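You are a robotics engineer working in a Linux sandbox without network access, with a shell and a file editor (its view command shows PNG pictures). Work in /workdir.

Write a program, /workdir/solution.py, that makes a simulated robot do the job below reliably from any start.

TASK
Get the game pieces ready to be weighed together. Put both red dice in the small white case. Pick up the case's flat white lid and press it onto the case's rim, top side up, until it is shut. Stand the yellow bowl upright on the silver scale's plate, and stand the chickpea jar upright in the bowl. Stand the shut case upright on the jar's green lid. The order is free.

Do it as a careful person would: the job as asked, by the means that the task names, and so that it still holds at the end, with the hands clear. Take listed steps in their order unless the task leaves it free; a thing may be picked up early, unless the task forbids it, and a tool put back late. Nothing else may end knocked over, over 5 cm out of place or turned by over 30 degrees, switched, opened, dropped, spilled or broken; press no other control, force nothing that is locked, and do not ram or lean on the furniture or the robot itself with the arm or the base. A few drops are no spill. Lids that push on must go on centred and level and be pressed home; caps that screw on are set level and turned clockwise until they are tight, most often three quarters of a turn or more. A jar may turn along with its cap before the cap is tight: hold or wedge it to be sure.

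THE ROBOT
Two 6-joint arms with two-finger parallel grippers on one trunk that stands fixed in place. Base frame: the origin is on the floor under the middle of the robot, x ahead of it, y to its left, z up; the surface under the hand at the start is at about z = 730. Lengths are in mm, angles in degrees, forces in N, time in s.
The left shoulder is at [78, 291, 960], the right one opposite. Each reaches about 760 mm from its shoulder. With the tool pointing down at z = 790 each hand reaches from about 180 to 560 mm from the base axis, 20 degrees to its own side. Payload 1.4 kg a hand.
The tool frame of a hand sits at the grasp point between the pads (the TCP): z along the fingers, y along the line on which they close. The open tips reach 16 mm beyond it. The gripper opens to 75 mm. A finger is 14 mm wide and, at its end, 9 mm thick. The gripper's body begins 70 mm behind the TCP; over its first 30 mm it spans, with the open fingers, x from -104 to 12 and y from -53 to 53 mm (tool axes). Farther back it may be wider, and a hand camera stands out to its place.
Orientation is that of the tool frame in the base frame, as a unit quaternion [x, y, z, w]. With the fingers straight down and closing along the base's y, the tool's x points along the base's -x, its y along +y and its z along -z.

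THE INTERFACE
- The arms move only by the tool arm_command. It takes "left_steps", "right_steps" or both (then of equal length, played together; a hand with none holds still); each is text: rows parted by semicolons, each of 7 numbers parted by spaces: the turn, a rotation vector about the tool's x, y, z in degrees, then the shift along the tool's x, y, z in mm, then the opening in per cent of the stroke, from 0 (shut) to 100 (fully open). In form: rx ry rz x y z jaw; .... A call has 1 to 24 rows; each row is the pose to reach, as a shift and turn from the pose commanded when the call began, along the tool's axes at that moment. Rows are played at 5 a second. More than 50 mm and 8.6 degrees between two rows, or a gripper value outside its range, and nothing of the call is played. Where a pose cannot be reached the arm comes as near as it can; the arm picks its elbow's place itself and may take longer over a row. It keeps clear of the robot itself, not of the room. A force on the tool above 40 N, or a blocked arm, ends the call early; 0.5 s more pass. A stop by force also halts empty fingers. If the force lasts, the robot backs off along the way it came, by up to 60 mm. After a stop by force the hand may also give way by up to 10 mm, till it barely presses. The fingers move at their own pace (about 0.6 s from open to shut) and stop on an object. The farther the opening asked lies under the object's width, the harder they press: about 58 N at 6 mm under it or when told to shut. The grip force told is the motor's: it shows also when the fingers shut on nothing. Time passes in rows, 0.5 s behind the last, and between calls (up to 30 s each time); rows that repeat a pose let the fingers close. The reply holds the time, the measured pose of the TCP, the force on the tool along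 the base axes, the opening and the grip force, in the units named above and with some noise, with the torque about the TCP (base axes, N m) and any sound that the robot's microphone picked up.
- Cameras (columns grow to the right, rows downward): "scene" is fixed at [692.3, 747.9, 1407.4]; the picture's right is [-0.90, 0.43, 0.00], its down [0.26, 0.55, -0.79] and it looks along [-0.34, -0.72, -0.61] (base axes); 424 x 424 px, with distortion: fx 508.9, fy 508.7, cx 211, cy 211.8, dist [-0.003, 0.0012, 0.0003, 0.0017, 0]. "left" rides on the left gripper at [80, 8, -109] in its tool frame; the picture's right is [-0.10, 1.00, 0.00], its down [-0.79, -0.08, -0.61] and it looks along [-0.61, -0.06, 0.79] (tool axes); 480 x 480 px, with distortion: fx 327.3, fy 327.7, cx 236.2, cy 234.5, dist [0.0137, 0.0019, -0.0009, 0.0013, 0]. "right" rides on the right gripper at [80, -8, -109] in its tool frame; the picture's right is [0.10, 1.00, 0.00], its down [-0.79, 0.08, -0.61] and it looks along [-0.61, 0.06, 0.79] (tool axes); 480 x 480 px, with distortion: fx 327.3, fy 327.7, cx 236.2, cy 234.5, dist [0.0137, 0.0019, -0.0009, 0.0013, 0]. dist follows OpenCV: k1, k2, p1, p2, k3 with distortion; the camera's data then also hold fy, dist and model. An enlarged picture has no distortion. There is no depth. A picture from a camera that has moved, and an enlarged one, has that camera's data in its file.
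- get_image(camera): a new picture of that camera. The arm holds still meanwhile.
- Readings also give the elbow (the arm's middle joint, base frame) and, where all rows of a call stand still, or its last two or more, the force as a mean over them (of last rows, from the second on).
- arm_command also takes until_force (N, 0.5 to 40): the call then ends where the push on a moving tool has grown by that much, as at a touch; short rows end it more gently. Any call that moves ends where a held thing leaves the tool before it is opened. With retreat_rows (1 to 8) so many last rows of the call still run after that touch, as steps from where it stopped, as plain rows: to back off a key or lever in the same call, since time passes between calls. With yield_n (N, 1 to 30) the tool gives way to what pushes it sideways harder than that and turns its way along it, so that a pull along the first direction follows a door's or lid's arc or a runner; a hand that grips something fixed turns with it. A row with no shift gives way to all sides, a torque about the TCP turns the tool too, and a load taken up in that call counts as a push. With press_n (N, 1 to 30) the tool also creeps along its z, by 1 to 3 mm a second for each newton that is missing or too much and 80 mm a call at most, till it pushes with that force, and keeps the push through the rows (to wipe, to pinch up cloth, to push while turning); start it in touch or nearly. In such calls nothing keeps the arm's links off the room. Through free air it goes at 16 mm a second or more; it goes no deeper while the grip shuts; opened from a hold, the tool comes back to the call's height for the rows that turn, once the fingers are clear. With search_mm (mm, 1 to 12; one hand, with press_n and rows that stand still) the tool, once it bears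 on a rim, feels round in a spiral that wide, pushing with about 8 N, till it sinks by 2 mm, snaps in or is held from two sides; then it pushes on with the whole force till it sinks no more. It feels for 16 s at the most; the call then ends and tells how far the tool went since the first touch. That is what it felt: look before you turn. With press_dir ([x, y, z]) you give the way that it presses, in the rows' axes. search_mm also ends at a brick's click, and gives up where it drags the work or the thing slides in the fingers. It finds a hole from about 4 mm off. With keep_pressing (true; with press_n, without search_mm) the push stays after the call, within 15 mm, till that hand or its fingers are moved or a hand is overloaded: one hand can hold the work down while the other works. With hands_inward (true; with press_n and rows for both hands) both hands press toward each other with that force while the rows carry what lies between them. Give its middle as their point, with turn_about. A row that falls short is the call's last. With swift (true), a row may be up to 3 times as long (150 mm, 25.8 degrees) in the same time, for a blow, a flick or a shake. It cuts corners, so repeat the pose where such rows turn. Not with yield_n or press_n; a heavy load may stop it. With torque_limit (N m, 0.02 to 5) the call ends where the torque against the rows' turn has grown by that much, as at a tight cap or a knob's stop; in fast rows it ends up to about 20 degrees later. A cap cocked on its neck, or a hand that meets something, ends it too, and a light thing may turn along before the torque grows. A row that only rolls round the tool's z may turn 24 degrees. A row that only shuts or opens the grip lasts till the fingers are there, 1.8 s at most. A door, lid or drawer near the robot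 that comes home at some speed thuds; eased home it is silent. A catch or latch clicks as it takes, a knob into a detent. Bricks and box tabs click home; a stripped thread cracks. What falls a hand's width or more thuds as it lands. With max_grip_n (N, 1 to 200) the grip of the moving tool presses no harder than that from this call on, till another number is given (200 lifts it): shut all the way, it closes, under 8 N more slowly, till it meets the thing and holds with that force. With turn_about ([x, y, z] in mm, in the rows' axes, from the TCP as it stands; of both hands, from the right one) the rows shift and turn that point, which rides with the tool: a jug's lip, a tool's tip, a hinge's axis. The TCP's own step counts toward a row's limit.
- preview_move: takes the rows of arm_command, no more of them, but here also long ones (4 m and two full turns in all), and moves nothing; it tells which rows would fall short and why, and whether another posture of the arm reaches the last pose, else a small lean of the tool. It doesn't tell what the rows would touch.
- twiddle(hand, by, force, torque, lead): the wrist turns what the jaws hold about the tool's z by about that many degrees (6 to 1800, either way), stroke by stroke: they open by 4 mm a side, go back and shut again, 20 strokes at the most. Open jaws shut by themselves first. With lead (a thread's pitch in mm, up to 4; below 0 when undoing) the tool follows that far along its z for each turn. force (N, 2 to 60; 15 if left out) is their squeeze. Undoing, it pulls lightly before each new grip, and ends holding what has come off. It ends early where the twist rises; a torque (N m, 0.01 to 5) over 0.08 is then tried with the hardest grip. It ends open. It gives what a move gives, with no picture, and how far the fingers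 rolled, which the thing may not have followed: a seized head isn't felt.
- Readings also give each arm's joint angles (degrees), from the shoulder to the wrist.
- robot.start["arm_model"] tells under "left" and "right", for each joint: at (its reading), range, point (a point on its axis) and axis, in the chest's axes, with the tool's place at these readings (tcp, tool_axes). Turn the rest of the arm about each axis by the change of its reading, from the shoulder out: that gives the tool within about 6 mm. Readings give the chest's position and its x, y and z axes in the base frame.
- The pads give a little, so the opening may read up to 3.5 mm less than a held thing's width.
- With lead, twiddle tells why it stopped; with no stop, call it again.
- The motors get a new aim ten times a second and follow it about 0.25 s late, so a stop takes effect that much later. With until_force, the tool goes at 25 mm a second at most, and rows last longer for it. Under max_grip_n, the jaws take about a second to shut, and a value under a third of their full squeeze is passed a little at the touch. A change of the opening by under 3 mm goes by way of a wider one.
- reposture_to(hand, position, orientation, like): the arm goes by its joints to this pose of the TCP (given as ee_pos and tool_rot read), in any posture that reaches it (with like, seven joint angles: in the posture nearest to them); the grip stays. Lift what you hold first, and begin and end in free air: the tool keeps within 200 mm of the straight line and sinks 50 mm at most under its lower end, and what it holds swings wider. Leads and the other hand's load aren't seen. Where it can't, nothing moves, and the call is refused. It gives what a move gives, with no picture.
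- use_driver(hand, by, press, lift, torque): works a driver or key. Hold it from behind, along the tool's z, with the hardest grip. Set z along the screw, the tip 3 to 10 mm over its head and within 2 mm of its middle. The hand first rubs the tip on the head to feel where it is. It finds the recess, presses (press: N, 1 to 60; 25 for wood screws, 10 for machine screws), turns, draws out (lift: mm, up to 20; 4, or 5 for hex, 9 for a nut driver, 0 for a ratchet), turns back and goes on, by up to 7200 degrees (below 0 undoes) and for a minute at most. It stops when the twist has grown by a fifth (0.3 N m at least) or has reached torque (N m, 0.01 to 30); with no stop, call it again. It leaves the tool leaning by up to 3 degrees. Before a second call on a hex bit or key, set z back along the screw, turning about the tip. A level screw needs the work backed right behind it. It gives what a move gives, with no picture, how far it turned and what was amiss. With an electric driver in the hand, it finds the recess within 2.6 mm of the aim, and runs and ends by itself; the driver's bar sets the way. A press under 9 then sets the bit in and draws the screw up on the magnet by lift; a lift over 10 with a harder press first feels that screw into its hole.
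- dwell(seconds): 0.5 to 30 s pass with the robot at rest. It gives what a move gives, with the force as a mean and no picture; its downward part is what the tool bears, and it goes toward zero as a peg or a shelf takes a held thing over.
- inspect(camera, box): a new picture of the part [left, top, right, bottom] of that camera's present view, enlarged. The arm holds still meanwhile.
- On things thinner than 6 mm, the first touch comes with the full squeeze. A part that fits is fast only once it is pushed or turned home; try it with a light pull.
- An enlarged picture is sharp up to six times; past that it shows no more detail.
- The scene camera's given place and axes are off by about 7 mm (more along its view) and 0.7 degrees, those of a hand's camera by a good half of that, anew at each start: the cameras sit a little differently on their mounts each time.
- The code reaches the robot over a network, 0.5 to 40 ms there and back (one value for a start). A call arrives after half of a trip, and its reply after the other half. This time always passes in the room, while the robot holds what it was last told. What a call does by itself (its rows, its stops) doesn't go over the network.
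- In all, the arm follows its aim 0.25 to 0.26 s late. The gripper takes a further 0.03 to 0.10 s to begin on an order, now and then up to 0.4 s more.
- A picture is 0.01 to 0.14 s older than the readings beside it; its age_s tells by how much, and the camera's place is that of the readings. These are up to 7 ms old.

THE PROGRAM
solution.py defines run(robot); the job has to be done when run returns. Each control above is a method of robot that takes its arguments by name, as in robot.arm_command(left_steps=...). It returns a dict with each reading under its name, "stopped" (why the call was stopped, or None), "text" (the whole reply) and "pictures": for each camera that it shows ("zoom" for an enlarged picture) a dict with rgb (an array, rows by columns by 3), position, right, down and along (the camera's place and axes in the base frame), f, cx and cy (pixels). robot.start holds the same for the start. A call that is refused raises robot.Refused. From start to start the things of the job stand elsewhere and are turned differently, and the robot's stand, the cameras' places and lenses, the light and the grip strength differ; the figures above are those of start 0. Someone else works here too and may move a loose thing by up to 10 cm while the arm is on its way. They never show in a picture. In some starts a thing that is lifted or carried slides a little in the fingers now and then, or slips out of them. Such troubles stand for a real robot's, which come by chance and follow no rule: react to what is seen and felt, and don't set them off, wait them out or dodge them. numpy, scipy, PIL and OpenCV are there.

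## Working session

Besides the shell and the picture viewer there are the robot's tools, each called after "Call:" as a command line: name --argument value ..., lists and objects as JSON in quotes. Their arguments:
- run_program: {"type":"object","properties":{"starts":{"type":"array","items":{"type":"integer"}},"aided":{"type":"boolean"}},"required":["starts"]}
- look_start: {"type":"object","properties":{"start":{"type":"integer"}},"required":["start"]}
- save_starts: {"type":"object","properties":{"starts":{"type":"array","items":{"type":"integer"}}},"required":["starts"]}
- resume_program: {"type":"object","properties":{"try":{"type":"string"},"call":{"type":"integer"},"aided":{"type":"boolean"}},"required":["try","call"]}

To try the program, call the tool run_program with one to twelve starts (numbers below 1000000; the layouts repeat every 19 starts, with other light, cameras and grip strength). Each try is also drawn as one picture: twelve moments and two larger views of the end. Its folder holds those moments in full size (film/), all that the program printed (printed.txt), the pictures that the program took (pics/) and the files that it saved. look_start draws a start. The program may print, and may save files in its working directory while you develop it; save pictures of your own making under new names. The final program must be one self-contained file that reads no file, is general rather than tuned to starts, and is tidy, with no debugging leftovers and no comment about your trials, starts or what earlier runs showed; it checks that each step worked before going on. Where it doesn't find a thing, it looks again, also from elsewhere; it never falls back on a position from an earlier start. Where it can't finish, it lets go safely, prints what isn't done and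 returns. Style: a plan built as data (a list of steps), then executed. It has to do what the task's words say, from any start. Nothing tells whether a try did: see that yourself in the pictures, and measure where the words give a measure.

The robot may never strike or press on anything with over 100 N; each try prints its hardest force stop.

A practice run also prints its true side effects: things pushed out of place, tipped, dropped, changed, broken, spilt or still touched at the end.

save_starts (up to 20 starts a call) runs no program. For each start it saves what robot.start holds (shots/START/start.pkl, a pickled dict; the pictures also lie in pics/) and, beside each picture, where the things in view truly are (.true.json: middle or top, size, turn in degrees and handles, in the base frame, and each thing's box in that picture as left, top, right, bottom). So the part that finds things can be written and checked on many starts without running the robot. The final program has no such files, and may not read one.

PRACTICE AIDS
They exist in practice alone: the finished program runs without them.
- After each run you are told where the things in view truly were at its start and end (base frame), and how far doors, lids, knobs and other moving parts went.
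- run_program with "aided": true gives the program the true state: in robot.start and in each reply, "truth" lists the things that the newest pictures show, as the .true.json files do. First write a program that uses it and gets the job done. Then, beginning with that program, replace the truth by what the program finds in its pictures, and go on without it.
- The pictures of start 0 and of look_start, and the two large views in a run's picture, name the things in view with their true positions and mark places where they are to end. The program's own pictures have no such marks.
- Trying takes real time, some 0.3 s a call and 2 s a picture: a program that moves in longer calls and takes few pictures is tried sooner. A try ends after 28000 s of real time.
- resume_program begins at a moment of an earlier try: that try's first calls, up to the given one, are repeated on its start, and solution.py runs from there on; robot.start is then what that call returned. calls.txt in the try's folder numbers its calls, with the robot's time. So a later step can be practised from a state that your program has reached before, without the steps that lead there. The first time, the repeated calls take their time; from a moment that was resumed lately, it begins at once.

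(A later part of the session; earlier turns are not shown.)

```bash
cd /workdir; cat src/70_eyes.py; cat src/80_job.py
```

```text
# ---------------------------------------------------------------- looking

Posture = namedtuple("Posture", "frame doubt")
UPRIGHT, LEANING = Posture(np.eye(4), (5, 5, 0.01, 0.01, 0.01, 9)), Posture(np.eye(4), (12, 12, 8, 10, 10, 9))
ON_ITS_SIDE = [Posture(upright([0, 0, 0], yaw) @ LYING, (10, 10, 2, 1, 1, 9)) for yaw in (0, 180)]
POSTURES = {"bowl": [UPRIGHT, LEANING], "jar": [UPRIGHT, *ON_ITS_SIDE, LEANING]}
# What a thing may come to stand on: its height and its half sides.
TOPS = {"jar": (JAR_HEIGHT, [25, 25]), "bowl": (BOWL_FLOOR, [30, 30]), "scale": (SCALE_HEIGHT, [85, 110])}
FINE = ("die", "lid", "case")
FINGERS_SEEN = 0.7
RIVAL_YAWS = {"die": (0, 22, 45, 67), "scale": (0, 180)}
BY_LOOKS = ["bowl", "jar", "shut case", "case", "lid", "die", "scale"]
SUSPICION = {**dict.fromkeys(BY_LOOKS, 1), "die": 0.5, "scale": 0.5}          # what a miss says against the camera
PROOF = defaultdict(lambda: CERTAIN, scale=STRIKING)          # the quality that a fit needs far from any known place
CLEAR = defaultdict(lambda: CERTAIN, case=0.8, lid=0.8, scale=0.8)          # and the one that needs no second view
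Hunch = namedtuple("Hunch", "eye merit")
Reading = namedtuple("Reading", "verdicts merit places snapshot")
HELD_DRIFT = np.array([0.7, 0.2, 0.7, 0.3, 1.0, 0.3])
HELD_SLIDE = np.array([6, 1, 6, 2, 10, 2])


class Eyes:
    """Takes pictures and feeds them to the belief."""

    def __init__(self, robot, belief):
        self.robot, self.belief, self.hunches = robot, belief, {}
        self.views = {camera: Picture(camera, data) for camera, data in robot.start["pictures"].items()}
        self.unsure = {side for side in SIDES if not belief.sight(self.views[side], side, FINGERS_SEEN)}

    def develop(self, camera, data):
        """Makes a picture of a reply; a hand camera's place in it is the arm's newest reading."""
        picture = Picture(camera, data)
        if camera in SIDES:
            self.belief.readings[camera] = picture.given @ inverse(self.belief.mounts[camera])
        return picture

    def picture(self, camera):
        """A new picture; a hand's camera whose mount is still unsure is tied to its fingers by it."""
        picture = self.views[camera] = self.develop(camera, self.robot.get_image(camera=camera)["pictures"][camera])
        if camera in self.unsure and self.belief.sight(picture, camera, FINGERS_SEEN):
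            self.unsure.remove(camera)
        return picture

    def close_up(self, camera, names, margin=25):
        """An enlarged picture of the place where some things are thought to be, if that is in view."""
        view, into, corners = self.views[camera], inverse(self.belief.camera(camera)[0]), []
        for name in names:
            shape = self.belief.things[name].shape
            seen = apply(into @ self.belief.pose(name), UP * shape.height / 2)
            middle = view.project(seen)
            if seen[2] > 40 and 0 < middle.min() and middle.max() < view.size:
                radius = (np.hypot(shape.radius, shape.height / 2) + margin) * view.focus[0] / seen[2]
                corners += [middle - radius, middle + radius]
        if not corners:
            return None
        low, high = np.min(corners, 0), np.max(corners, 0)
        side = int(np.clip((high - low).max(), view.size / 6, view.size - 2))
        left, top = np.clip((low + high - side) / 2, 0, view.size - side).astype(int).tolist()
        reply = self.robot.inspect(camera=camera, box=[left, top, left + side, top + side])
        return self.develop(camera, reply["pictures"]["zoom"])

    def recognise(self, picture, name, lenient):
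        """Sights a thing; if lenient, it allows for a nudge or a slide in the fingers where that fails."""
        belief, held = self.belief, self.belief.things[name].holder
        belief.loosen(name, HELD_DRIFT if held else 0.25 * STANDING)
        vague = picture.camera in SIDES and belief.vagueness(picture.camera, name) > 8
        verdict = belief.sight(picture, name, PROOF[name] if vague else belief.things[name].plausible)
        debug.note(name, verdict)
        if verdict == 0 and lenient:
            saved = belief.snapshot()
            belief.loosen(name, HELD_SLIDE if held else 7 * STANDING)
            verdict = belief.sight(picture, name, PROOF[name])
            debug.note("(again)", verdict)
            if not verdict:
                belief.restore(saved)
        return verdict

    def interpret(self, picture, names, lenient):
        """Sights things one after another; gives the verdicts, their merit and what follows from them."""
        belief = self.belief
        verdicts = {name: self.recognise(picture, name, lenient) for name in names}
        debug.flush(picture)
        view = inverse(belief.camera(picture.camera)[0])
        return Reading(verdicts, sum(verdict - 0.4 for verdict in verdicts.values() if verdict is not None),
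                       {name: (view @ belief.pose(name))[:2, 3] for name in names}, belief.snapshot())

    def study(self, picture, names, lenient=False):
        """Sights things in a picture, the most striking first; gives each one's verdict.

        One wrong fit misleads a hand's camera on all the rest. So where it misses something, each thing in view
        is tried as the first, also with the arm's errors unlearnt. Such a reading is kept if it explains more,
        and has a missed thing clearly elsewhere.
        """
        belief, camera, saved = self.belief, picture.camera, self.belief.snapshot()
        names = sorted(names, key=lambda name: BY_LOOKS.index(belief.things[name].kind))
        best = plain = self.interpret(picture, names, lenient)
        in_view = [name for name in names if plain.verdicts[name] is not None and not belief.things[name].holder]
        missed = [name for name in in_view if not plain.verdicts[name]]
        if camera in SIDES and len(in_view) > 1 and sum(SUSPICION[belief.things[name].kind] for name in missed) >= 1:
            for afresh, first in itertools.product((False, True), in_view):
                belief.restore(saved)
                if afresh:
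                    belief.unlearn(camera)
                elif first == in_view[0] or belief.vagueness(camera, first) < 4:
                    continue
                other = self.interpret(picture, list(dict.fromkeys([first, *names])), lenient)
                found = [name for name in in_view if other.verdicts[name]]
                elsewhere = any(norm(other.places[name] - plain.places[name]) > 8 for name in found if name in missed)
                if elsewhere and len(found) > 1 and other.merit > best.merit + 0.5 * afresh:
                    best = other
                    debug("   ^ better", afresh)
                    if found == in_view:
                        break
            belief.restore(best.snapshot)
        return best.verdicts

    def cross_check(self, picture):
        """Sights all things. A hunch that shows from another place is settled; one that fails to is easily beaten."""
        for name, verdict in self.study(picture, self.belief.known()).items():
            hunch = self.hunches.get(name)
            if hunch and norm(picture.given[:3, 3] - hunch.eye) > 80:
                if verdict:
                    del self.hunches[name]
                elif verdict == 0:
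                    self.hunches[name] = hunch._replace(merit=CERTAIN)

    def examine(self, camera, names):
        closer = self.close_up(camera, names)
        return self.study(closer, names, lenient=True) if closer else {}

    def look(self, camera, *wanted):
        """Looks with one camera, and closer at small or missed things among the wanted; gives the verdicts."""
        belief = self.belief
        if camera not in SIDES:
            in_view = any(belief.share(self.views[camera], name) > 0.3 for name in wanted)
            return self.examine(camera, wanted) if in_view else {}
        verdicts = self.study(self.picture(camera), belief.known())
        doubtful = [name for name in wanted
                    if verdicts[name] == 0 or verdicts[name] and belief.things[name].kind in FINE]
        for name, verdict in self.examine(camera, doubtful).items():
            verdicts[name] = verdict or verdicts[name]
        return verdicts

    def crowded(self, name, frame):
        """Whether another thing already stands at a place."""
        belief = self.belief
        for other in set(belief.standing()) - {name}:
            offset = (belief.pose(other) - frame)[:3, 3]
            radii = belief.things[name].shape.radius + belief.things[other].shape.radius
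            if abs(offset[2]) < 5 and norm(offset[:2]) < radii / 2 + 12:
                return True
        return False

    def landed(self, name, frame, way):
        """A pose on the table, moved along an upward way onto the first thing that would bear it there."""
        belief = self.belief
        for support, (top, half) in TOPS.items():
            if support != name and support in belief.standing() and tilt(belief.pose(support)) < 10:
                rise = belief.pose(support)[2, 3] + top - frame[2, 3]
                raised = shifted(frame, way * rise / way[2])
                if rise > 3 and (np.abs((inverse(belief.pose(support)) @ raised)[:2, 3]) < half).all():
                    return raised
        return frame

    def recall(self, name, picture):
        """Whether a lost thing shows where it last stood after all."""
        belief, last = self.belief, self.belief.things[name].last
        if last is None or self.crowded(name, last):
            return False
        saved = belief.snapshot()
        belief.put(name, last, 2 * STANDING)
        if belief.share(picture, name) > 0.5 and self.examine(picture.camera, [name]).get(name):
            self.hunches.pop(name, None)
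            return True
        belief.restore(saved)
        return False

    def guesses(self, name, picture, height):
        """Yields poses at which a picture may show a thing, each with its posture."""
        belief, kind = self.belief, self.belief.things[name].kind
        eye, screens = belief.camera(picture.camera)[0], belief.screens(picture.camera, name)
        for posture in POSTURES.get(kind, [UPRIGHT]):
            for frame in red_spots(picture, eye, height) if kind == "die" \
                    else candidates(picture, SHAPES[kind], eye, height, screens, posture):
                middle = apply(frame @ posture.frame, UP * SHAPES[kind].height / 2)
                frame = self.landed(name, frame, eye[:3, 3] - middle)
                if posture is not UPRIGHT or not self.crowded(name, frame):
                    yield frame @ posture.frame, posture

    def search(self, name, picture, height):
        """Looks for a thing all over a picture, and keeps the find that a close-up bears out best.

        A find that is not clear is a hunch, which only a better find replaces.
        """
        belief, camera, saved = self.belief, picture.camera, self.belief.snapshot()
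        merit, state = self.hunches[name].merit + 0.03 if name in self.hunches else CERTAIN, None
        for guess, posture in self.guesses(name, picture, height):
            belief.spot(name, camera, guess, posture.doubt)
            closer = self.close_up(camera, [name], 20)
            for yaw in RIVAL_YAWS.get(belief.things[name].kind, (0,)) if closer else ():
                belief.restore(saved)
                belief.spot(name, camera, guess @ upright([0, 0, 0], yaw), posture.doubt)
                if posture is not UPRIGHT:
                    belief.sight(picture, name)
                    belief.loosen(name, np.divide(posture.doubt, 5))
                quality = belief.sight(closer, name, PROOF[name]) or 0
                debug.note(f"search {name}", quality)
                quality -= max(0, 0.7 - belief.share(closer, name)) / 2
                if quality >= merit:
                    merit, state = quality, belief.snapshot()
            debug.flush(picture)
            belief.restore(saved)
            if state and merit >= CLEAR[name]:
                break
        if state:
            belief.restore(state)
            self.hunches.pop(name, None)
            if merit < CLEAR[name]:
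                self.hunches[name] = Hunch(picture.given[:3, 3], merit)
        return bool(state)
# ---------------------------------------------------------------- the job

THINGS = {"bowl": "bowl", "jar": "jar", "scale": "scale", "case": "case", "lid": "lid", "die 1": "die", "die 2": "die"}
MASSES = {"bowl": 0.2, "jar": 0.35}
STAND_OFF = 45
STRAINS = ((40, 0), (32, 15), (22, 50))          # the least bend of the elbow, and what so little costs
FREE_IN_GRIP, GRIP_DOUBT = [1, 0, 1, 0, 1, 0], [2, 1, 2.5, 2.5, 3, 4]          # in tool axes
LOOSE_LID_DOUBT = [3, 3, 2, 4, 4, 2]
# Where a hand goes to look about: reach, bearing, azimuth (both toward its own side) and pitch.
OUTLOOKS = [(270, -10, -15, 70), (270, 10, 20, 88), (270, -25, -70, 88), (270, 20, 55, 70), (400, 0, 0, 75),
            (400, -20, -50, 70)]
# A place for a thing: what it stands on (None for the table), the poses on that which will do, how
# high above them the thing is brought in, and the widest grip that it may be held with.
Seat = namedtuple("Seat", "support frames rise widest", defaults=[FULL_OPENING])


def turned_seats(place, step):
    return [upright(place, yaw) for yaw in range(0, 360, step)]


class Job:
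    """Finds, fetches and sets down the things."""

    def __init__(self, robot):
        self.belief = Belief(robot.start, THINGS)
        self.eyes = Eyes(robot, self.belief)
        self.arms = {side: Arm(robot, self.belief, side) for side in SIDES}
        self.working, self.grasp, self.ground, self.failed = None, None, [], []
        self.heights, self.packed, self.unfound = dict.fromkeys(THINGS, TABLE), set(), set()

    # ---- finding things

    def park(self, arm):
        sign = SIDES[arm.side]
        arm.travel(tool_pose([260, 440 * sign, CLEAR_HEIGHT], 30 * sign, 80))

    def use(self, arm):
        """Makes way for one arm."""
        for other in self.arms.values():
            if other is not arm and self.working in (None, other):
                other.rise()
                self.park(other)
        self.working = arm

    def outlooks(self):
        """Yields new pictures from all cameras, then from one place after another."""
        first = [self.working.side] if self.working else []
        for camera in dict.fromkeys([*first, "scene", *SIDES]):
            yield self.eyes.picture(camera)
        carrier = next((arm for arm in self.arms.values() if arm.load), None)
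        for arm in self.arms.values():
            arm.rise()
            if arm is carrier:
                arm.travel(arm.framed(np.r_[380, 30 * SIDES[arm.side], arm.polar(arm.pose())[2], 0,
                                            arm.polar(arm.pose())[4:]]))
            else:
                self.park(arm)
        yield self.eyes.picture("scene")
        for arm in sorted(self.arms.values(), key=lambda arm: arm is carrier):
< truncated lines 280-344 >
...[name]
        second = None if verdict else self.eyes.look("scene", name, *others).get(name)
        return verdict if second is None else second

    # ---- choosing an arm and a grip

    def goals(self, seat):
        support = self.belief.pose(seat.support) if seat.support else np.eye(4)
        return [support @ frame for frame in seat.frames]

    def placings(self, arm, local, seat):
        """The hand's poses that bring a thing, held at `local`, to a seat; the easiest first."""
        grip, result = inverse(local), []
        for k, goal in enumerate(self.goals(seat)):
            hand = goal @ grip
            if abs(hand[2, 1] - grip[2, 1]) < 0.12:
                result.append((arm.awkwardness(hand) + tilt(seat.frames[k]) / 2, k, hand))
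        return sorted(result, key=lambda placing: placing[:2])

    def misgivings(self, name, arm, grasp):
        """A cost on grips like those that have failed on this thing."""
        return 30 * sum(norm(twist_between(grasp.frame, frame)[3:]) < 25
                        for thing, side, frame in self.failed if (thing, side) == (name, arm.side))

    def choose(self, name, frame, seat):
        """The easiest arm and grip that take a thing from a pose to a seat, or None."""
        grasps = LYING_GRASPS if lies(frame) else GRASPS[self.belief.things[name].kind]
        picks = [(grasp.cost + arm.awkwardness(frame @ grasp.frame) + self.misgivings(name, arm, grasp), arm, grasp)
                 for arm in self.arms.values() for grasp in grasps if grasp.width <= seat.widest]
        picks = sorted((pick for pick in picks if pick[0] < 130), key=lambda pick: pick[0])
        rooms = {opening: [Room(self.belief, opening, None, skip) for skip in ([name], [name, seat.support])]
                 for opening in {grasp.opening for grasp in grasps}}
        best = (np.inf, None)
        for (bend, strain), (cost, arm, grasp) in itertools.product(STRAINS, picks):
            cost += strain
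            if cost < best[0]:
                hand, (here, there) = frame @ grasp.frame, rooms[grasp.opening]
                start, *way = (backed(hand, grasp.way, part * (grasp.depth + STAND_OFF)) for part in (1, 0, 0.7, 0.35))
                if not all(arm.reaches(stop, bend) for stop in (start, *way, shifted(hand, 30 * UP))):
                    continue
                gap = min(here.gap(hand, 10), here.gap(start, 10))
                cost += 6 * max(0, 6 - gap) if gap > -2 else np.inf
                eye = apply(start, self.belief.mounts[arm.side][:3, 3])
                cost += 60 * screened(BEAM_HULL, eye, frame[None, :3, 3], -5)[0]
                for more, _, end in self.placings(arm, inverse(grasp.frame), seat)[:10] if cost < best[0] else ():
                    if cost + more < best[0] and arm.can_place(end, seat.rise, there, bend):
                        best = (cost + more, (arm, grasp))
        return best[1]

    def rests(self, name):
        """Yields free seats on the table, among the places where things have been seen to stand."""
        shape, outline = self.belief.things[name].shape, ConvexHull(self.ground, qhull_options="QJ").equations
        others, lying = Room(self.belief, 0, None, [name]), lies(self.belief.pose(name))
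        radius = 55 if lying else shape.radius
        places = [np.array([x, y, TABLE]) for x in range(280, 640, 20) for y in range(-460, 480, 20)]
        taken = []
        for place in sorted(places, key=lambda p: norm(p[:2] - [400 if lying else 460, 0])):
            if (outline[:, :2] @ place[:2] + outline[:, 2]).max() < 10 - radius / 2 \
                    and all(norm(place - other) > 60 for other in taken) \
                    and others.clearance(place + circle(radius, 10, steps=16), 0) > 20 \
                    and others.clearance(place + circle(radius / 2, 10, steps=8), 0) > 20:
                taken.append(place)
                if lying:
                    yield from (Seat(None, [upright(place, yaw) @ LYING], 35) for yaw in range(0, 360, 60))
                elif not shape.period:
                    yield Seat(None, turned_seats(place, 10), 35)
                for yaw in range(0, shape.period, 45):
                    yield Seat(None, [upright(place, yaw + more) for more in range(0, 360, shape.period)], 35)

    # ---- fetching and setting down

    def fetch(self, name, seat):
        """Gets a thing into a hand that can bring it to a seat, by way of the table if need be."""
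        if self.belief.things[name].holder:
            return
        self.put_away()
        choice = self.choose(name, self.belief.pose(name), seat)
        if choice is None:
            for rest in self.rests(name):
                first = self.choose(name, self.goals(rest)[0], seat) and self.choose(name, self.belief.pose(name), rest)
                if first:
                    self.pick(name, *first)
                    self.set_down(rest)
                    raise Trouble(f"the {name} needed another grip")
            raise Blocked(f"no grip takes the {name} to the {seat.support}")
        self.pick(name, *choice)

    def approach(self, name, arm, grasp):
        """Brings the open fingers round a thing, looking at it on the way. The grip counts as failed until it holds."""
        belief = self.belief
        debug("pick", name, arm.side, arm.polar(belief.pose(name) @ grasp.frame))
        self.use(arm)
        self.grasp = grasp

        def goal(distance):
            return backed(belief.pose(name) @ grasp.frame, grasp.way, distance)

        def aim():
            if self.glance(name) == 0:
                self.failed.pop()
                self.lose(name)

        self.failed.append((name, arm.side, grasp.frame))
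        arm.grip(grasp.opening)
        arm.travel(self.vantage(name, goal(grasp.depth + STAND_OFF), 0.55))
        aim()
        if norm(arm.miss(goal(grasp.depth + STAND_OFF))[:3]) > 35:
            arm.travel(goal(grasp.depth + STAND_OFF))
        arm.settle(goal(grasp.depth + 14), 3, 12)
        aim()
        arm.settle(goal(grasp.depth + 12), 2)
        arm.settle(goal(0), 1.5, 6)
        debug("  at grasp", arm.miss(goal(0)), arm.force)
        debug.truth(name)
        if name == "lid" and self.heights[name] < TABLE + 30:
            arm.bear(BEARING)
        if norm(arm.miss(goal(0))[:3]) > 9:
            raise Trouble(f"the fingers did not get round the {name}")
        if arm.force[2] > BEARING and grasp.depth < 20:
            belief.touch(arm.side, self.heights[name])
        if arm.force[2] > 3:
            arm.lift_off()

    def pick(self, name, arm, grasp):
        belief = self.belief
        self.approach(name, arm, grasp)
        arm.grip(0)
        debug("  width", arm.width())
        if not arm.holds(grasp.width):
            self.lose(name)
        planned = inverse(grasp.frame)
        slid = twist_between(planned, inverse(arm.pose()) @ belief.pose(name)) * FREE_IN_GRIP
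        belief.put(name, arm.pose() @ nudged(planned, slid), GRIP_DOUBT, arm.side)
        arm.load, belief.payloads[arm.side] = name, MASSES.get(name, 0.0)
        lifted = shifted(arm.pose(), 35 * UP)
        arm.settle(lifted, 5)
        self.eyes.look(arm.side, name)
        debug.truth(name)
        if not arm.holds(grasp.width):
            raise Trouble(f"the {name} slipped out")
        self.failed.pop()

    def vantage(self, name, around, enough):
        """A pose near another, with the same lean, from which the hand's camera sees enough of a thing."""
        belief, arm, saved = self.belief, self.working, self.belief.snapshot()
        ahead = turn(UP * (heading(around[:3, 1]) - 90))
        shifts = [ahead @ [-back, side, up] for back in (0, 50, 100, 150) for side in (0, 55, -55, 110, -110)
                  for up in (0, 45)]
        best, room = (-1, around), arm.room()
        for shift in sorted(shifts, key=norm):
            frame, cost = shifted(around, shift), norm(shift) / 800
            if best[0] < enough - cost and (not shift.any() or arm.reaches(frame) and room.gap(frame) > 15):
                belief.suppose(arm.side, frame)
                merit = min(belief.share(self.eyes.views[arm.side], name), enough) - cost
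                best = max(best, (merit, frame), key=lambda b: b[0])
        belief.restore(saved)
        return best[1]

    def bring(self, seat):
        """Carries the held thing over a seat; gives a function for the hand's pose some mm above it."""
        belief, arm = self.belief, self.working
        name = arm.load

        def local():
            return inverse(arm.pose()) @ belief.pose(name)

        room = Room(belief, arm.width(), None, [seat.support])
        way = next((k for bend, angle in ((32, 0), (22, 0), (15, 0), (15, 4))
                    for _, k, hand in self.placings(arm, local(), seat)
                    if arm.can_place(arm.leant(hand, angle), seat.rise, room, bend)), None)
        if way is None:
            self.failed.append((name, arm.side, self.grasp.frame))
            self.put_away()
            raise Trouble(f"the {name} can't get there as it is held")

        def goal(height):
            return shifted(self.goals(seat)[way] @ inverse(local()), UP * height)

        if seat.support:
            enough = 0.95 if belief.things[seat.support].kind in FINE else 0.6
            arm.travel(self.vantage(seat.support, goal(seat.rise), enough))
            if not self.glance(seat.support, name):
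                self.lose(seat.support)
        arm.travel(goal(seat.rise))
        return goal

    def home_in(self, goal, seat, height, tolerance):
        """Settles the held thing some mm over its seat, by a fresh look at both."""
        arm = self.working
        names = [name for name in (seat.support, arm.load) if name]
        arm.settle(goal(height + 3), 2.5)
        verdicts = {**self.eyes.look("scene", *names), **{
            name: verdict for name, verdict in self.eyes.look(arm.side, *names).items() if verdict is not None}}
        if not arm.holds(self.grasp.width):
            raise Trouble(f"the {arm.load} slipped out")
        if verdicts.get(seat.support) == 0 and not self.eyes.look("scene", seat.support).get(seat.support):
            arm.settle(goal(seat.rise), 5)
            self.lose(seat.support)
        arm.settle(goal(height), tolerance)
        debug.truth(*names)

    def pivot(self):
        """By how many degrees the held thing has turned in the fingers."""
        arm = self.working
        return norm(twist_between(arm.pose(), self.belief.pose(arm.load) @ self.grasp.frame)[3:])

    def let_go(self, opening):
        """Opens the hand, and gives the name and pose of what it held."""
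        arm = self.working
        name, frame = arm.load, self.belief.pose(arm.load)
        arm.load, self.belief.payloads[arm.side] = None, 0.0
        self.belief.forget(name)
        arm.grip(opening)
        return name, frame

    def withdraw(self):
        arm, grasp = self.working, self.grasp
        start = arm.pose()
        arm.settle(backed(start, grasp.way, grasp.depth + 8), 6, 7)
        arm.settle(backed(start, grasp.way, grasp.depth + STAND_OFF), 15, 20)

    def set_down(self, seat):
        """Stands the held thing on a seat and draws the hand back."""
        arm, goal = self.working, self.bring(seat)
        self.home_in(goal, seat, 16, 1.5)
        arm.lower(goal(0))
        borne = arm.bear(3)
        debug.truth(arm.load)
        if not borne or abs(arm.miss(goal(0))[2]) > 12:
            arm.settle(goal(seat.rise), 5)
            if seat.support and not borne:
                self.lose(seat.support)
            raise Trouble(f"the {arm.load} did not come down where it should")
        arm.relax()
        name, frame = self.let_go(self.grasp.opening)
        if lies(frame):
            self.belief.put(name, frame, ON_ITS_SIDE[0].doubt)
        else:
            self.heights[name] = self.goals(seat)[0][2, 3]
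            self.belief.put(name, upright([*frame[:2, 3], self.heights[name]], heading(frame[:3, 0])), 4 * STANDING)
        self.withdraw()
        debug.truth(name)

    def put_away(self):
        """Stands whatever is held on any free part of the table."""
        arm = self.working
        if arm is None or not arm.load:
            return None
        local, room = inverse(arm.pose()) @ self.belief.pose(arm.load), Room(self.belief, arm.width())
        for rest in self.rests(arm.load):
            if any(arm.can_place(hand, rest.rise, room, 30) for _, _, hand in self.placings(arm, local, rest)):
                return self.set_down(rest)
        raise Trouble(f"there is no room for the {arm.load}")

    def unload(self):
        """Lowers what could not be put away straight down until it is borne, and lets it go there."""
        arm = self.working
        if arm and arm.load:
            arm.lower(shifted(arm.pose(), UP * (TABLE - self.belief.pose(arm.load)[2, 3])))
            if not (arm.bear(3) or arm.bear(3)):
                raise Trouble(f"nothing would bear the {arm.load}")
            arm.relax()
            self.let_go(self.grasp.opening)
            self.withdraw()

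    def reopen(self, arm):
        """Takes note that the lid has come off: it lies loose on the rim, or is all that the hand still holds."""
        belief, held = self.belief, arm.load == "case"
        self.packed.remove("lid")
        belief.things["case"].kind = "case"
        if "case" in belief.known():
            frame = shifted(belief.pose("case"), UP * (LID_SEAT + 2))
            belief.put("lid", frame, LOOSE_LID_DOUBT, arm.side if held else None)
            self.heights["lid"] = frame[2, 3]
        if held:
            arm.load = "lid"
            belief.forget("case")

    def recover(self):
        """Frees an empty hand from wherever it was stopped."""
        arm = self.working
        if arm and "pop" in arm.heard:
            arm.heard.clear()
            if "lid" in self.packed:
                self.reopen(arm)
        if arm is None or arm.load and arm.holds(self.grasp.width):
            return
        arm.relax()
        if arm.load:
            name, frame = self.let_go(arm.width())
            self.heights[name] = self.eyes.landed(name, upright([*frame[:2, 3], TABLE], 0), UP)[2, 3]
        if arm.pose()[2, 3] < CLEAR_HEIGHT - 20:
            arm.grip(self.grasp.opening)
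            self.withdraw()

    def confirm(self, name, support):
        """Sights a thing on its support, free to lean; it counts as lost if no camera shows it there."""
        belief, arm = self.belief, self.working
        belief.loosen(name, [2, 2, 1.5, 3, 3, 2])
        seen = self.eyes.look(arm.side, support, name)[name]
        seen = self.eyes.look("scene", support, name).get(name) or seen
        if not seen:
            arm.travel(self.vantage(name, shifted(arm.pose(), 30 * UP), 0.6))
            seen = self.eyes.look(arm.side, support, name)[name]
        if not seen:
            self.lose(name)
```

```bash
cd /workdir; cat src/90_plan.py src/20_shapes.py src/75_grips.py; cat dev/x_lid.py dev/dbg.py dev/build.py
```

```text
# ---------------------------------------------------------------- the steps

# Where a thing is to stand on its support, how high it is brought in, and how far off it may end.
Stand = namedtuple("Stand", "place rise leeway")
STANDS = {
    "bowl": Stand(PLATE_MIDDLE, 40, 44),
    "jar": Stand(UP * BOWL_FLOOR, 75, 12),
    "case": Stand(UP * JAR_HEIGHT, 32, 12),
}
LID_SHIFTS = [(0, 0), (1.2, 0), (-1.2, 0), (0, 1.2), (0, -1.2), (2, 0)]
PRESSED_DOUBT = [1, 0.2, 1, 0.5, 4, 0.5]          # how far a press may shift the lid in the fingers


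def put_die_in(job, name, support):
    """Lets a die go just over the case's mouth, the fingers staying out of it; then it may lie nowhere else."""
    leans = [np.zeros(3)] + [axis * lean for axis in np.eye(3)[:2] for lean in (-30, -15, 15, 30)]
    seat = Seat(support, [frame @ pose(turn(lean)) @ pose(None, -8 * UP) for lean in leans
                          for frame in turned_seats(UP * (CASE_HEIGHT + 10), 90)], 40)
    job.fetch(name, seat)
    arm, goal = job.working, job.bring(seat)
    job.home_in(goal, seat, 12, 1.5)
    arm.lower(goal(1))
    debug.truth(name, support)
    if norm(arm.miss(goal(0))[:2]) > 4 or not arm.holds(job.grasp.width):
        arm.settle(goal(25), 4)
        raise Trouble(f"the {name} is not over the case's mouth")
    job.packed.add(name)
    job.let_go(arm.width() + 6)
    arm.settle(shifted(arm.pose(), 50 * UP), 8, 10)
    if not job.eyes.look(arm.side, support)[support]:
        job.belief.forget(support)
    if any(job.discover(name, picture) for picture in (job.eyes.views[arm.side], job.eyes.picture("scene"))):
        job.packed.remove(name)
        raise Trouble(f"the {name} lies outside the case")
    debug.truth("die", "case")


def snap_lid(job, name, seat):
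    """Sets the held lid over the rim and presses, try by try; tells whether it snaps home, perhaps as the hand lets up.

    A lid that catches on the rim rocks the case toward that side, so all further tries are aimed a little that way;
    without a clear sign the tries go round that aim.
    """
    arm, centred, middle, bias = job.working, job.bring(seat), np.zeros(3), np.zeros(3)

    def goal(height):
        return shifted(centred(height), bias)

    arm.heard.clear()
    arm.settle(goal(32), 2.5)
    job.eyes.look(arm.side, seat.support, name)
    for shift in LID_SHIFTS:
        job.home_in(goal, seat, 18, 0.8)
        arm.lower(goal(2))
        arm.bear(14, "snap")
        debug.truth(name, seat.support)
        axes = job.belief.pose(seat.support)[:3, :2]
        rocked = -arm.miss(goal(0))[:3] @ axes[:, 1]
        debug("   rocked", round(rocked, 1), bias, "pivot", round(job.pivot(), 1))
        if "snap" not in arm.heard:
            arm.relax()
        if "snap" not in arm.heard:
            arm.settle(goal(32), 2.5, 6)
        if "snap" in arm.heard:
            arm.lower(goal(0))
            return True
        job.belief.loosen(name, PRESSED_DOUBT)
        job.belief.loosen(seat.support, STANDING)
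        job.eyes.look(arm.side, seat.support, name)
        if job.pivot() > 9:
            break
        middle += axes[:, 1] * np.clip(rocked / 3, -1.1, 1.1)
        bias[:] = middle + axes @ shift * (abs(rocked) < 2.2)
    return False


def press_lid_on(job, name, support):
    """Holds the lid by its long sides if that can be done: it then pivots least when the case rocks under it."""
    seat = Seat(support, turned_seats(UP * LID_SEAT, 180), 50)
    try:
        job.fetch(name, seat._replace(widest=45))
    except Blocked:
        job.fetch(name, seat)
    arm = job.working
    if not snap_lid(job, name, seat):
        job.put_away()
        raise Trouble("the lid did not snap home")
    arm.bear(10)
    arm.relax()
    job.packed.add(name)
    job.belief.things[support].kind = "shut case"
    job.belief.loosen(support, 2 * STANDING)
    job.let_go(job.grasp.opening)
    job.withdraw()
    debug.truth(name, support)
    if not job.eyes.look(arm.side, support)[support]:
        job.belief.forget(support)


def stand_on(job, name, support, shift=0):
    """Stands a thing upright on its support, and sees that it stays there."""
    stand = STANDS[name]
    seat = Seat(support, turned_seats(stand.place + shift, 10), stand.rise)
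    job.fetch(name, seat)
    job.set_down(seat)
    job.confirm(name, support)
    debug("  stands", (inverse(job.belief.pose(support)) @ job.belief.pose(name))[:3, 3] - stand.place - shift, round(tilt(job.belief.pose(name)), 1))
    if not stands(job, name, support):
        raise Trouble(f"the {name} stands badly on the {support}")


def stand_on_plate(job, name, support):
    """Uses the plate's middle, or a place a little nearer where the stack would be at arm's length."""
    scale = job.belief.pose(support)
    back = min(((arm.chain.points[0] - apply(scale, PLATE_MIDDLE)) * [1, 1, 0] for arm in job.arms.values()), key=norm)
    stand_on(job, name, support, scale[:3, :3].T @ back / norm(back) * np.clip((norm(back) - 660) / 2, 0, 36))


def stands(job, name, support):
    belief, stand = job.belief, STANDS[name]
    if not {name, support} <= set(belief.known()) or belief.things[name].holder:
        return False
    frame = inverse(belief.pose(support)) @ belief.pose(name)
    miss = frame[:3, 3] - stand.place
    return norm(miss[:2]) < stand.leeway and abs(miss[2]) < 9 and tilt(frame) < 6


def packed(job, name, _):
    return name in job.packed


Step = namedtuple("Step", "words action check thing support after")
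PLAN = [
    Step("put the first die in the case", put_die_in, packed, "die 1", "case", ()),
    Step("put the second die in the case", put_die_in, packed, "die 2", "case", ()),
    Step("press the lid onto the case", press_lid_on, packed, "lid", "case", ("die 1", "die 2")),
    Step("stand the bowl on the scale", stand_on_plate, stands, "bowl", "scale", ()),
    Step("stand the jar in the bowl", stand_on, stands, "jar", "bowl", ("bowl",)),
    Step("stand the case on the jar", stand_on, stands, "case", "jar", ("lid", "bowl", "jar")),
]
ATTEMPTS = 6


def attempt(job, action, *arguments):
    """Runs an action and gives its trouble, of whatever kind; it leaves the hands fit to go on."""
    try:
        action(*arguments)
        return None
    except Exception as trouble:
        print("  trouble:", trouble)
        debug.odd(trouble)
        if action != job.recover:
            attempt(job, job.recover)
        return trouble


def run(robot):
    job, queue, chances = Job(robot), list(PLAN), dict.fromkeys(PLAN, ATTEMPTS)
    attempt(job, job.survey)
    while True:
        attempt(job, job.review)
        done = {step.thing for step in PLAN if step.check(job, step.thing, step.support)}
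        due = [step for step in queue if step.thing not in done and done.issuperset(step.after) and chances[step] > 0]
        if not due:
            break
        step = min(due, key=lambda step: bool(job.unfound & {step.thing, step.support}))
        print(step.words)
        trouble = attempt(job, job.find, [step.thing, step.support]) \
            or attempt(job, step.action, job, step.thing, step.support)
        chances[step] -= ATTEMPTS if isinstance(trouble, Missing) else 1
        if isinstance(trouble, Blocked):
            queue.sort(key=lambda other: other is step)
    attempt(job, job.put_away)
    attempt(job, job.unload)
    for arm in job.arms.values():
        attempt(job, job.park, arm)
    undone = [step.words for step in PLAN if step.thing not in done]
    print("not done: " + "; ".join(undone) if undone else "the job is done")
# ---------------------------------------------------------------- shapes

# An edge to look for. kind: "solid" is the outline of the points' hull, "face" a loop on an
# upward face, "brow" the near half of such a loop and "line" an open line. sign: 1 where the
# colour is stronger inside, -1 where it is weaker, 0 where it may be either, 2 for a groove.
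# contrast: how many times stronger than the faintest edges it is sure to be.
Edge = namedtuple("Edge", "kind points colour sign contrast", defaults=[1])
# period: the turn after which it looks the same; roughness: how many times less than usual a fit is trusted.
Shape = namedtuple("Shape", "edges hulls radius height period roughness", defaults=[1])

CASE_HEIGHT, LID_HEIGHT, JAR_HEIGHT, BOWL_HEIGHT, SCALE_HEIGHT = 71.0, 9.5, 111.0, 56.0, 18.0
LID_SEAT = 65.0          # height of a shut lid's lower edge over the case's foot
BOWL_RADIUS, BOWL_FLOOR = 69.4, 7.0
JAR_RADIUS = 33.8
LYING = pose(turn([0, 90, 0]), [-JAR_HEIGHT / 2, 0, JAR_RADIUS])          # the jar on its side
PLATE_MIDDLE = np.array([0.0, 17.5, SCALE_HEIGHT])


def lid_edges(z):
    skirt = np.vstack([ring(27.1, 19.0, 10.4, z), ring(27.6, 19.5, 10.9, z + 1),
                       ring(27.6, 19.5, 10.9, z + 8), ring(27.3, 19.2, 10.4, z + 9.2)])
    return [Edge("solid", skirt, "grey", 0),
            Edge("brow", ring(27.6, 19.35, 10.4, z + LID_HEIGHT), "grey", 1),
            Edge("face", ring(20.35, 14.4, 8.3, z + 9.1), "grey", 2)]


def make_shapes():
    body = np.vstack([ring(22.1, 15.2, 8.2, 0), ring(23.1, 16.2, 9.2, 2), ring(23.1, 16.2, 9.2, 68)])
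    collar = np.vstack([ring(24, 17, 9.5, 64.5), ring(24, 17, 9.5, CASE_HEIGHT - 0.3)])
    lid, shut = lid_edges(0), lid_edges(LID_SEAT)
    plate = np.vstack([ring(85, 110, 20, 10.2), ring(85, 110, 20, 17), ring(84.3, 109.4, 19, 18)])
    bowl = np.vstack([circle(r, z, steps=72) for r, z in
                      ((BOWL_RADIUS, BOWL_HEIGHT), (64.5, 40), (59.9, 25), (45, 12), (28, 0))])
    cap = np.vstack([circle(27.5, 92.5), circle(28.6, 96), circle(28.6, 110), circle(28.2, JAR_HEIGHT)])
    glass = np.vstack([circle(30.8, 0), circle(JAR_RADIUS, 4), circle(JAR_RADIUS, 78)])
    die = np.vstack([box([-1, 1], [-1, 1], [-1, 1]) * (6.0 + 1.8 * axis) for axis in np.eye(3)]) + 8 * UP
    return {
        "case": Shape([Edge("face", ring(22, 15.45, 8.5, CASE_HEIGHT), "grey", -1, 5), Edge("solid", body, "grey", 0)],
                      [planes_of(body), planes_of(collar)], 27, CASE_HEIGHT, 180),
        "lid": Shape(lid, [planes_of(lid[0].points)], 32, LID_HEIGHT, 180),
        "shut case": Shape(shut + [Edge("solid", body, "grey", 0)],
                           [planes_of(body), planes_of(shut[0].points)], 32, LID_SEAT + LID_HEIGHT, 180),
        "scale": Shape([Edge("solid", plate, "grey", 0),
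                        Edge("face", ring(30.1, 12.1, 0.5, 18, -0.8, -85.7, 2), "grey", 0),
                        Edge("face", circle(9.3, 20, 55.1, -86, 24), "grey", 0)],
                       [planes_of(plate)], 132, SCALE_HEIGHT, 360, 2.5),
        "bowl": Shape([Edge("solid", bowl, "yellow", 1)], [planes_of(bowl[::3])], 70, BOWL_HEIGHT, 0),
        "jar": Shape([Edge("solid", cap, "green", 1), Edge("brow", circle(28.2, JAR_HEIGHT), "grey", 1),
                      Edge("solid", glass, "grey", 0)],
                     [planes_of(cap[::2]), planes_of(glass[::2], circle(28, 90, steps=24))], 34, JAR_HEIGHT, 0),
        "die": Shape([Edge("solid", die, "dark red", 1)], [planes_of(die)], 11, 16, 90),
    }


SHAPES = make_shapes()

# The gripper in tool axes; a finger's y is counted from its pad.
FINGER_INNER = np.array([[-36, 0, -26], [-27, 0, -12], [-17, 0, 3], [-5, 0, 16], [3, 0, 17]], float)
FINGER_OUTER = np.array([[6, 2.2, 17], [6, 4, 6], [6, 7, -11], [6, 11, -23], [6, 17, -38]], float)
FINGER_CUTS = [[[7, 0, 17], [7, 3, 17], [-6, 0, 17], [-6, 3, 17]],
               [[7, 0, -11], [7, 7, -11], [-28, 0, -11], [-28, 6, -11]],
               [[8, 0, -42], [8, 19, -42], [-62, 0, -42], [-62, 15, -42]],
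               [[9, 0, -62], [9, 27, -62], [-96, 0, -54], [-96, 17, -54]]]
FINGER = [np.array(lower + upper, float) for lower, upper in zip(FINGER_CUTS, FINGER_CUTS[1:])]
PALM = box([-104, 13], [-56, 56], [-104, -63])
WRIST = box([-80, -10], [-35, 35], [-275, -104])
HAND_CAMERA = np.array([[x, y, z] for end in ([(20, -134), (20, -116)], [(110, -128), (94, -101)])
                        for y in (-22, 22) for x, z in end], float)
FINGER_HULLS = {sign: [planes_of(part * [1, sign, 1]) for part in FINGER] for sign in (-1, 1)}
PALM_HULL, WRIST_HULL, CAMERA_HULL = planes_of(PALM), planes_of(WRIST), planes_of(HAND_CAMERA)
LINK_HULL = planes_of(box([-38, 38], [-38, 38], [-30, 295]))
# The beam that carries the shoulders, and the parts of a hand that the robot keeps away from it.
BEAM_FRONT, BEAM_END, BEAM_BOTTOM, BEAM_TOP, BEAM_MARGIN = 160.0, 432.0, 790.0, 855.0, 12.0
BEAM_HULL = planes_of(box([-200, BEAM_FRONT], [-BEAM_END, BEAM_END], [BEAM_BOTTOM, BEAM_TOP]))
HAND_OUTLINE = np.vstack([skin(box([-90, 8], [-53, 53], [-107, -45]), 25), skin(WRIST, 40),
                          skin(box([30, 88], [-16, 16], [-130, -110]), 30), box([-8, 8], [-35, 35], [-15, 16])])


def beam_gap(points):
    x, y, z = points.T
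    outside = np.c_[x - BEAM_FRONT, np.abs(y) - BEAM_END, np.maximum(z - BEAM_TOP, BEAM_BOTTOM - z)]
    return (np.linalg.norm(np.maximum(outside, 0), axis=1) + np.minimum(outside.max(1), 0)).min()


def open_fingers(opening):
    """The outlines of both fingers as their own camera sees them, dark on a lighter ground."""
    line = np.vstack([FINGER_INNER, FINGER_OUTER]) + [0, opening / 2, 0]
    return Shape([Edge("line", line, "grey", -1), Edge("line", (line * [1, -1, 1])[::-1], "grey", -1)],
                 [], 50, 0, 0)


def hand_skin(opening):
    """Points on a hand, and the gap that each has to keep beyond the fingers' own."""
    fingers = np.vstack([skin(FINGER[0], 9), skin(FINGER[1], 13), skin(FINGER[2], 17)]) + [0, opening / 2, 0]
    body = np.vstack([skin(PALM, 26), skin(WRIST, 30), skin(HAND_CAMERA, 20)])
    points = np.vstack([fingers, fingers * [1, -1, 1], body])
    return points, np.clip((5 - points[:, 2]) / 8, 0, 10)
# ---------------------------------------------------------------- grips

# frame: the tool in the thing's axes; way: the direction of the approach in tool axes; depth: how
# far the tips pass the thing's top; width: what the shut fingers should read.
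Grasp = namedtuple("Grasp", "frame way depth opening width cost")
PAD = np.array([-2.0, 0.0, 10.0])


def level_grasps(height, clearance, sides, pitches, spare, depth):
    """Grips with the fingers closing level; `sides` lists each azimuth with the width across it."""
    result = []
    for azimuth, width, cost in sides:
        for pitch in pitches:
            frame = tool_pose([0, 0, 0], azimuth, pitch)
            frame = shifted(frame, UP * height - apply(frame, PAD))
            frame = shifted(frame, UP * max(0, clearance - apply(frame, FINGER[0])[:, 2].min()))
            result.append(Grasp(frame, UP, depth, min(width + spare, FULL_OPENING), width, cost + abs(90 - pitch) / 2))
    return result


def rim_grasps():
    """Grips on the bowl's wall, one finger inside, leaning along the rim by various angles."""
    result = []
    for azimuth in range(0, 360, 15):
        for flip in (0, 180):
            for lean in (0, 15, 30, 42, 50, 56):
                wall = pose(turn([-17, 0, 0]) @ turn([0, 0, flip]), [0, 63.0, 41.0])
                slope = tool_pose([0, 0, 0], 0, 90 - lean)
                frame = upright([0, 0, 0], azimuth) @ wall @ shifted(slope, -apply(slope, PAD))
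                result.append(Grasp(frame, -slope[2, :3], 24, 42, 4, lean / 2))
    return result


STEEP, ANY_PITCH = (120, 110, 100, 90, 82, 74, 66, 58, 50), (110, 100, 90, 80, 70, 60, 50, 42, 35, 29, 23, 18)
LID_SIDES = [(0, 39, 0), (180, 39, 0), (90, 55, 8), (270, 55, 8)]
GRASPS = {
    "die": level_grasps(8, 5.5, [(a, 16, abs(wrapped(a, 90))) for a in range(0, 360, 15)], STEEP, 24, 15),
    "lid": level_grasps(4, 0.5, LID_SIDES, STEEP, 22, 10),
    "bowl": rim_grasps(),
    "jar": level_grasps(104, 0, [(a, 57, 0) for a in range(0, 360, 15)], ANY_PITCH, 30, 38),
    # The pads must cover the lid's side at any pitch: their edges alone would wedge it off.
    "shut case": [grasp for pitch in ANY_PITCH[:-1]
                  for grasp in level_grasps(np.interp(pitch, [29, 60], [68, 58]), 0, LID_SIDES, [pitch], 24, 38)],
}
LYING_GRASPS = [grasp._replace(frame=inverse(LYING) @ shifted(grasp.frame, [103 - JAR_HEIGHT / 2, 0, 0]))
                for grasp in level_grasps(JAR_RADIUS, 0, [(0, 57, 0)], (130, 120, 110, 90, 75, 60, 45), 30, 45)
                + level_grasps(JAR_RADIUS, 0, [(180, 57, 0)], (90, 75, 60, 45), 30, 45)]


def backed(frame, way, distance):
    return frame @ pose(None, -distance * np.asarray(way))
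PLAN=[PLAN[2]._replace(after=())]
class Debug:
    robot=None;notes=[];last=(None,0,-1);quiet=False;lines=None
    def __call__(s,*a):
        if s.quiet:return
        if s.lines is None:s.lines=open('debug.txt','w')
        print(*a,file=s.lines,flush=True)
    def note(s,name,v):
        if v is not None:
            f,sh,st=s.last;s.notes.append(f"{name}{'+' if v else '-'}{f.quality if f else 0:.2f}/{sh:.1f}/{st:.0f}")
    def flush(s,p):
        s(f"   #{s.robot.count-1 if s.robot else 0} {p.camera[0]}",' '.join(s.notes));s.notes=[]
    def odd(s,t):
        import traceback
        if isinstance(t,SystemError):raise t
        if not isinstance(t,Trouble):s('ODD',traceback.format_exc());_print('ODD',repr(t))
    def heard(s,r):
        if r.get('heard'):s('  HEARD',r['heard'])
    def stale(s):
        R=s.robot
        if R is None or 'truth' not in R.start:return
        B=R.belief;key={'die':'dice','lid':'small case lid','case':'small case','jar':'chickpea jar','bowl':'bowl','scale':'kitchen scale'}
        tr=R._r.get_image(camera='scene')['truth']
        for n in B.known():
            c=[t for t in tr if t['name']==key[n.split()[0]]]
            if c:
                t=min(c,key=lambda t:norm(B.pose(n)[:2,3]-t['centre'][:2]));e=B.pose(n)[:2,3]-t['centre'][:2]
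                if (norm(e)>25 and (len(c)==2 or 'die' not in n)) or t['tilt']>8 and 'die' not in n:s('   STALE',n,t['centre'],t['tilt'],e)
    def truth(s,*names):
        R=s.robot
        if R is None or 'truth' not in R.start:return
        B=R.belief;key={'die':'dice','lid':'small case lid','case':'small case','jar':'chickpea jar','bowl':'bowl','scale':'kitchen scale'}
        tr=R._r.get_image(camera='scene')['truth'];out=[]
        for n in names:
            for t in tr:
                if t['name']==key[n.split()[0]]:
                    e=''
                    if n in B.known():
                        f=B.pose(n);h={'jar':54,'case':35.3,'lid':5}.get(n,B.things[n].shape.height/2);e=apply(f,UP*h)-t['centre']
                        if norm(e)>40 and 'die' in n:continue
                        e=f"err {e.round(1)}"
                    out.append(f"{n} {[int(v) for v in t['centre']]} yaw {t['yaw']:.0f} tilt {t['tilt']} {e}")
        s('   TRUTH',' | '.join(out))
debug=Debug()
_print=print
def print(*a,**k):
    _print(*a,**k)
    if not k:debug(*a)
import glob,sys,re
# usage: build.py [extra.py]  -> dev build with logging; build.py final -> plain
src='\n\n'.join(open(f).read().strip('\n')+'\n' for f in sorted(glob.glob('/workdir/src/*.py')))
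if sys.argv[1:]==['final']:
    src=re.sub(r'(?m)^ *debug[(.].*\n','',src)
else:
    src+='\n\n'+open('/workdir/dev/rec.py').read()+open('/workdir/dev/dbg.py').read()+'\nnp.set_printoptions(precision=1,suppress=True,linewidth=170)\n'
    for f in sys.argv[1:]: src+='\n'+open(f).read()
    src+='\n_run=run\ndef run(robot):\n    R=Rec(robot);init=Belief.__init__;debug.robot=R\n    def hook(self,*a): init(self,*a);R.belief=self\n    Belief.__init__=hook\n    _run(R)\n'
open('/workdir/solution.py','w').write(src)
```

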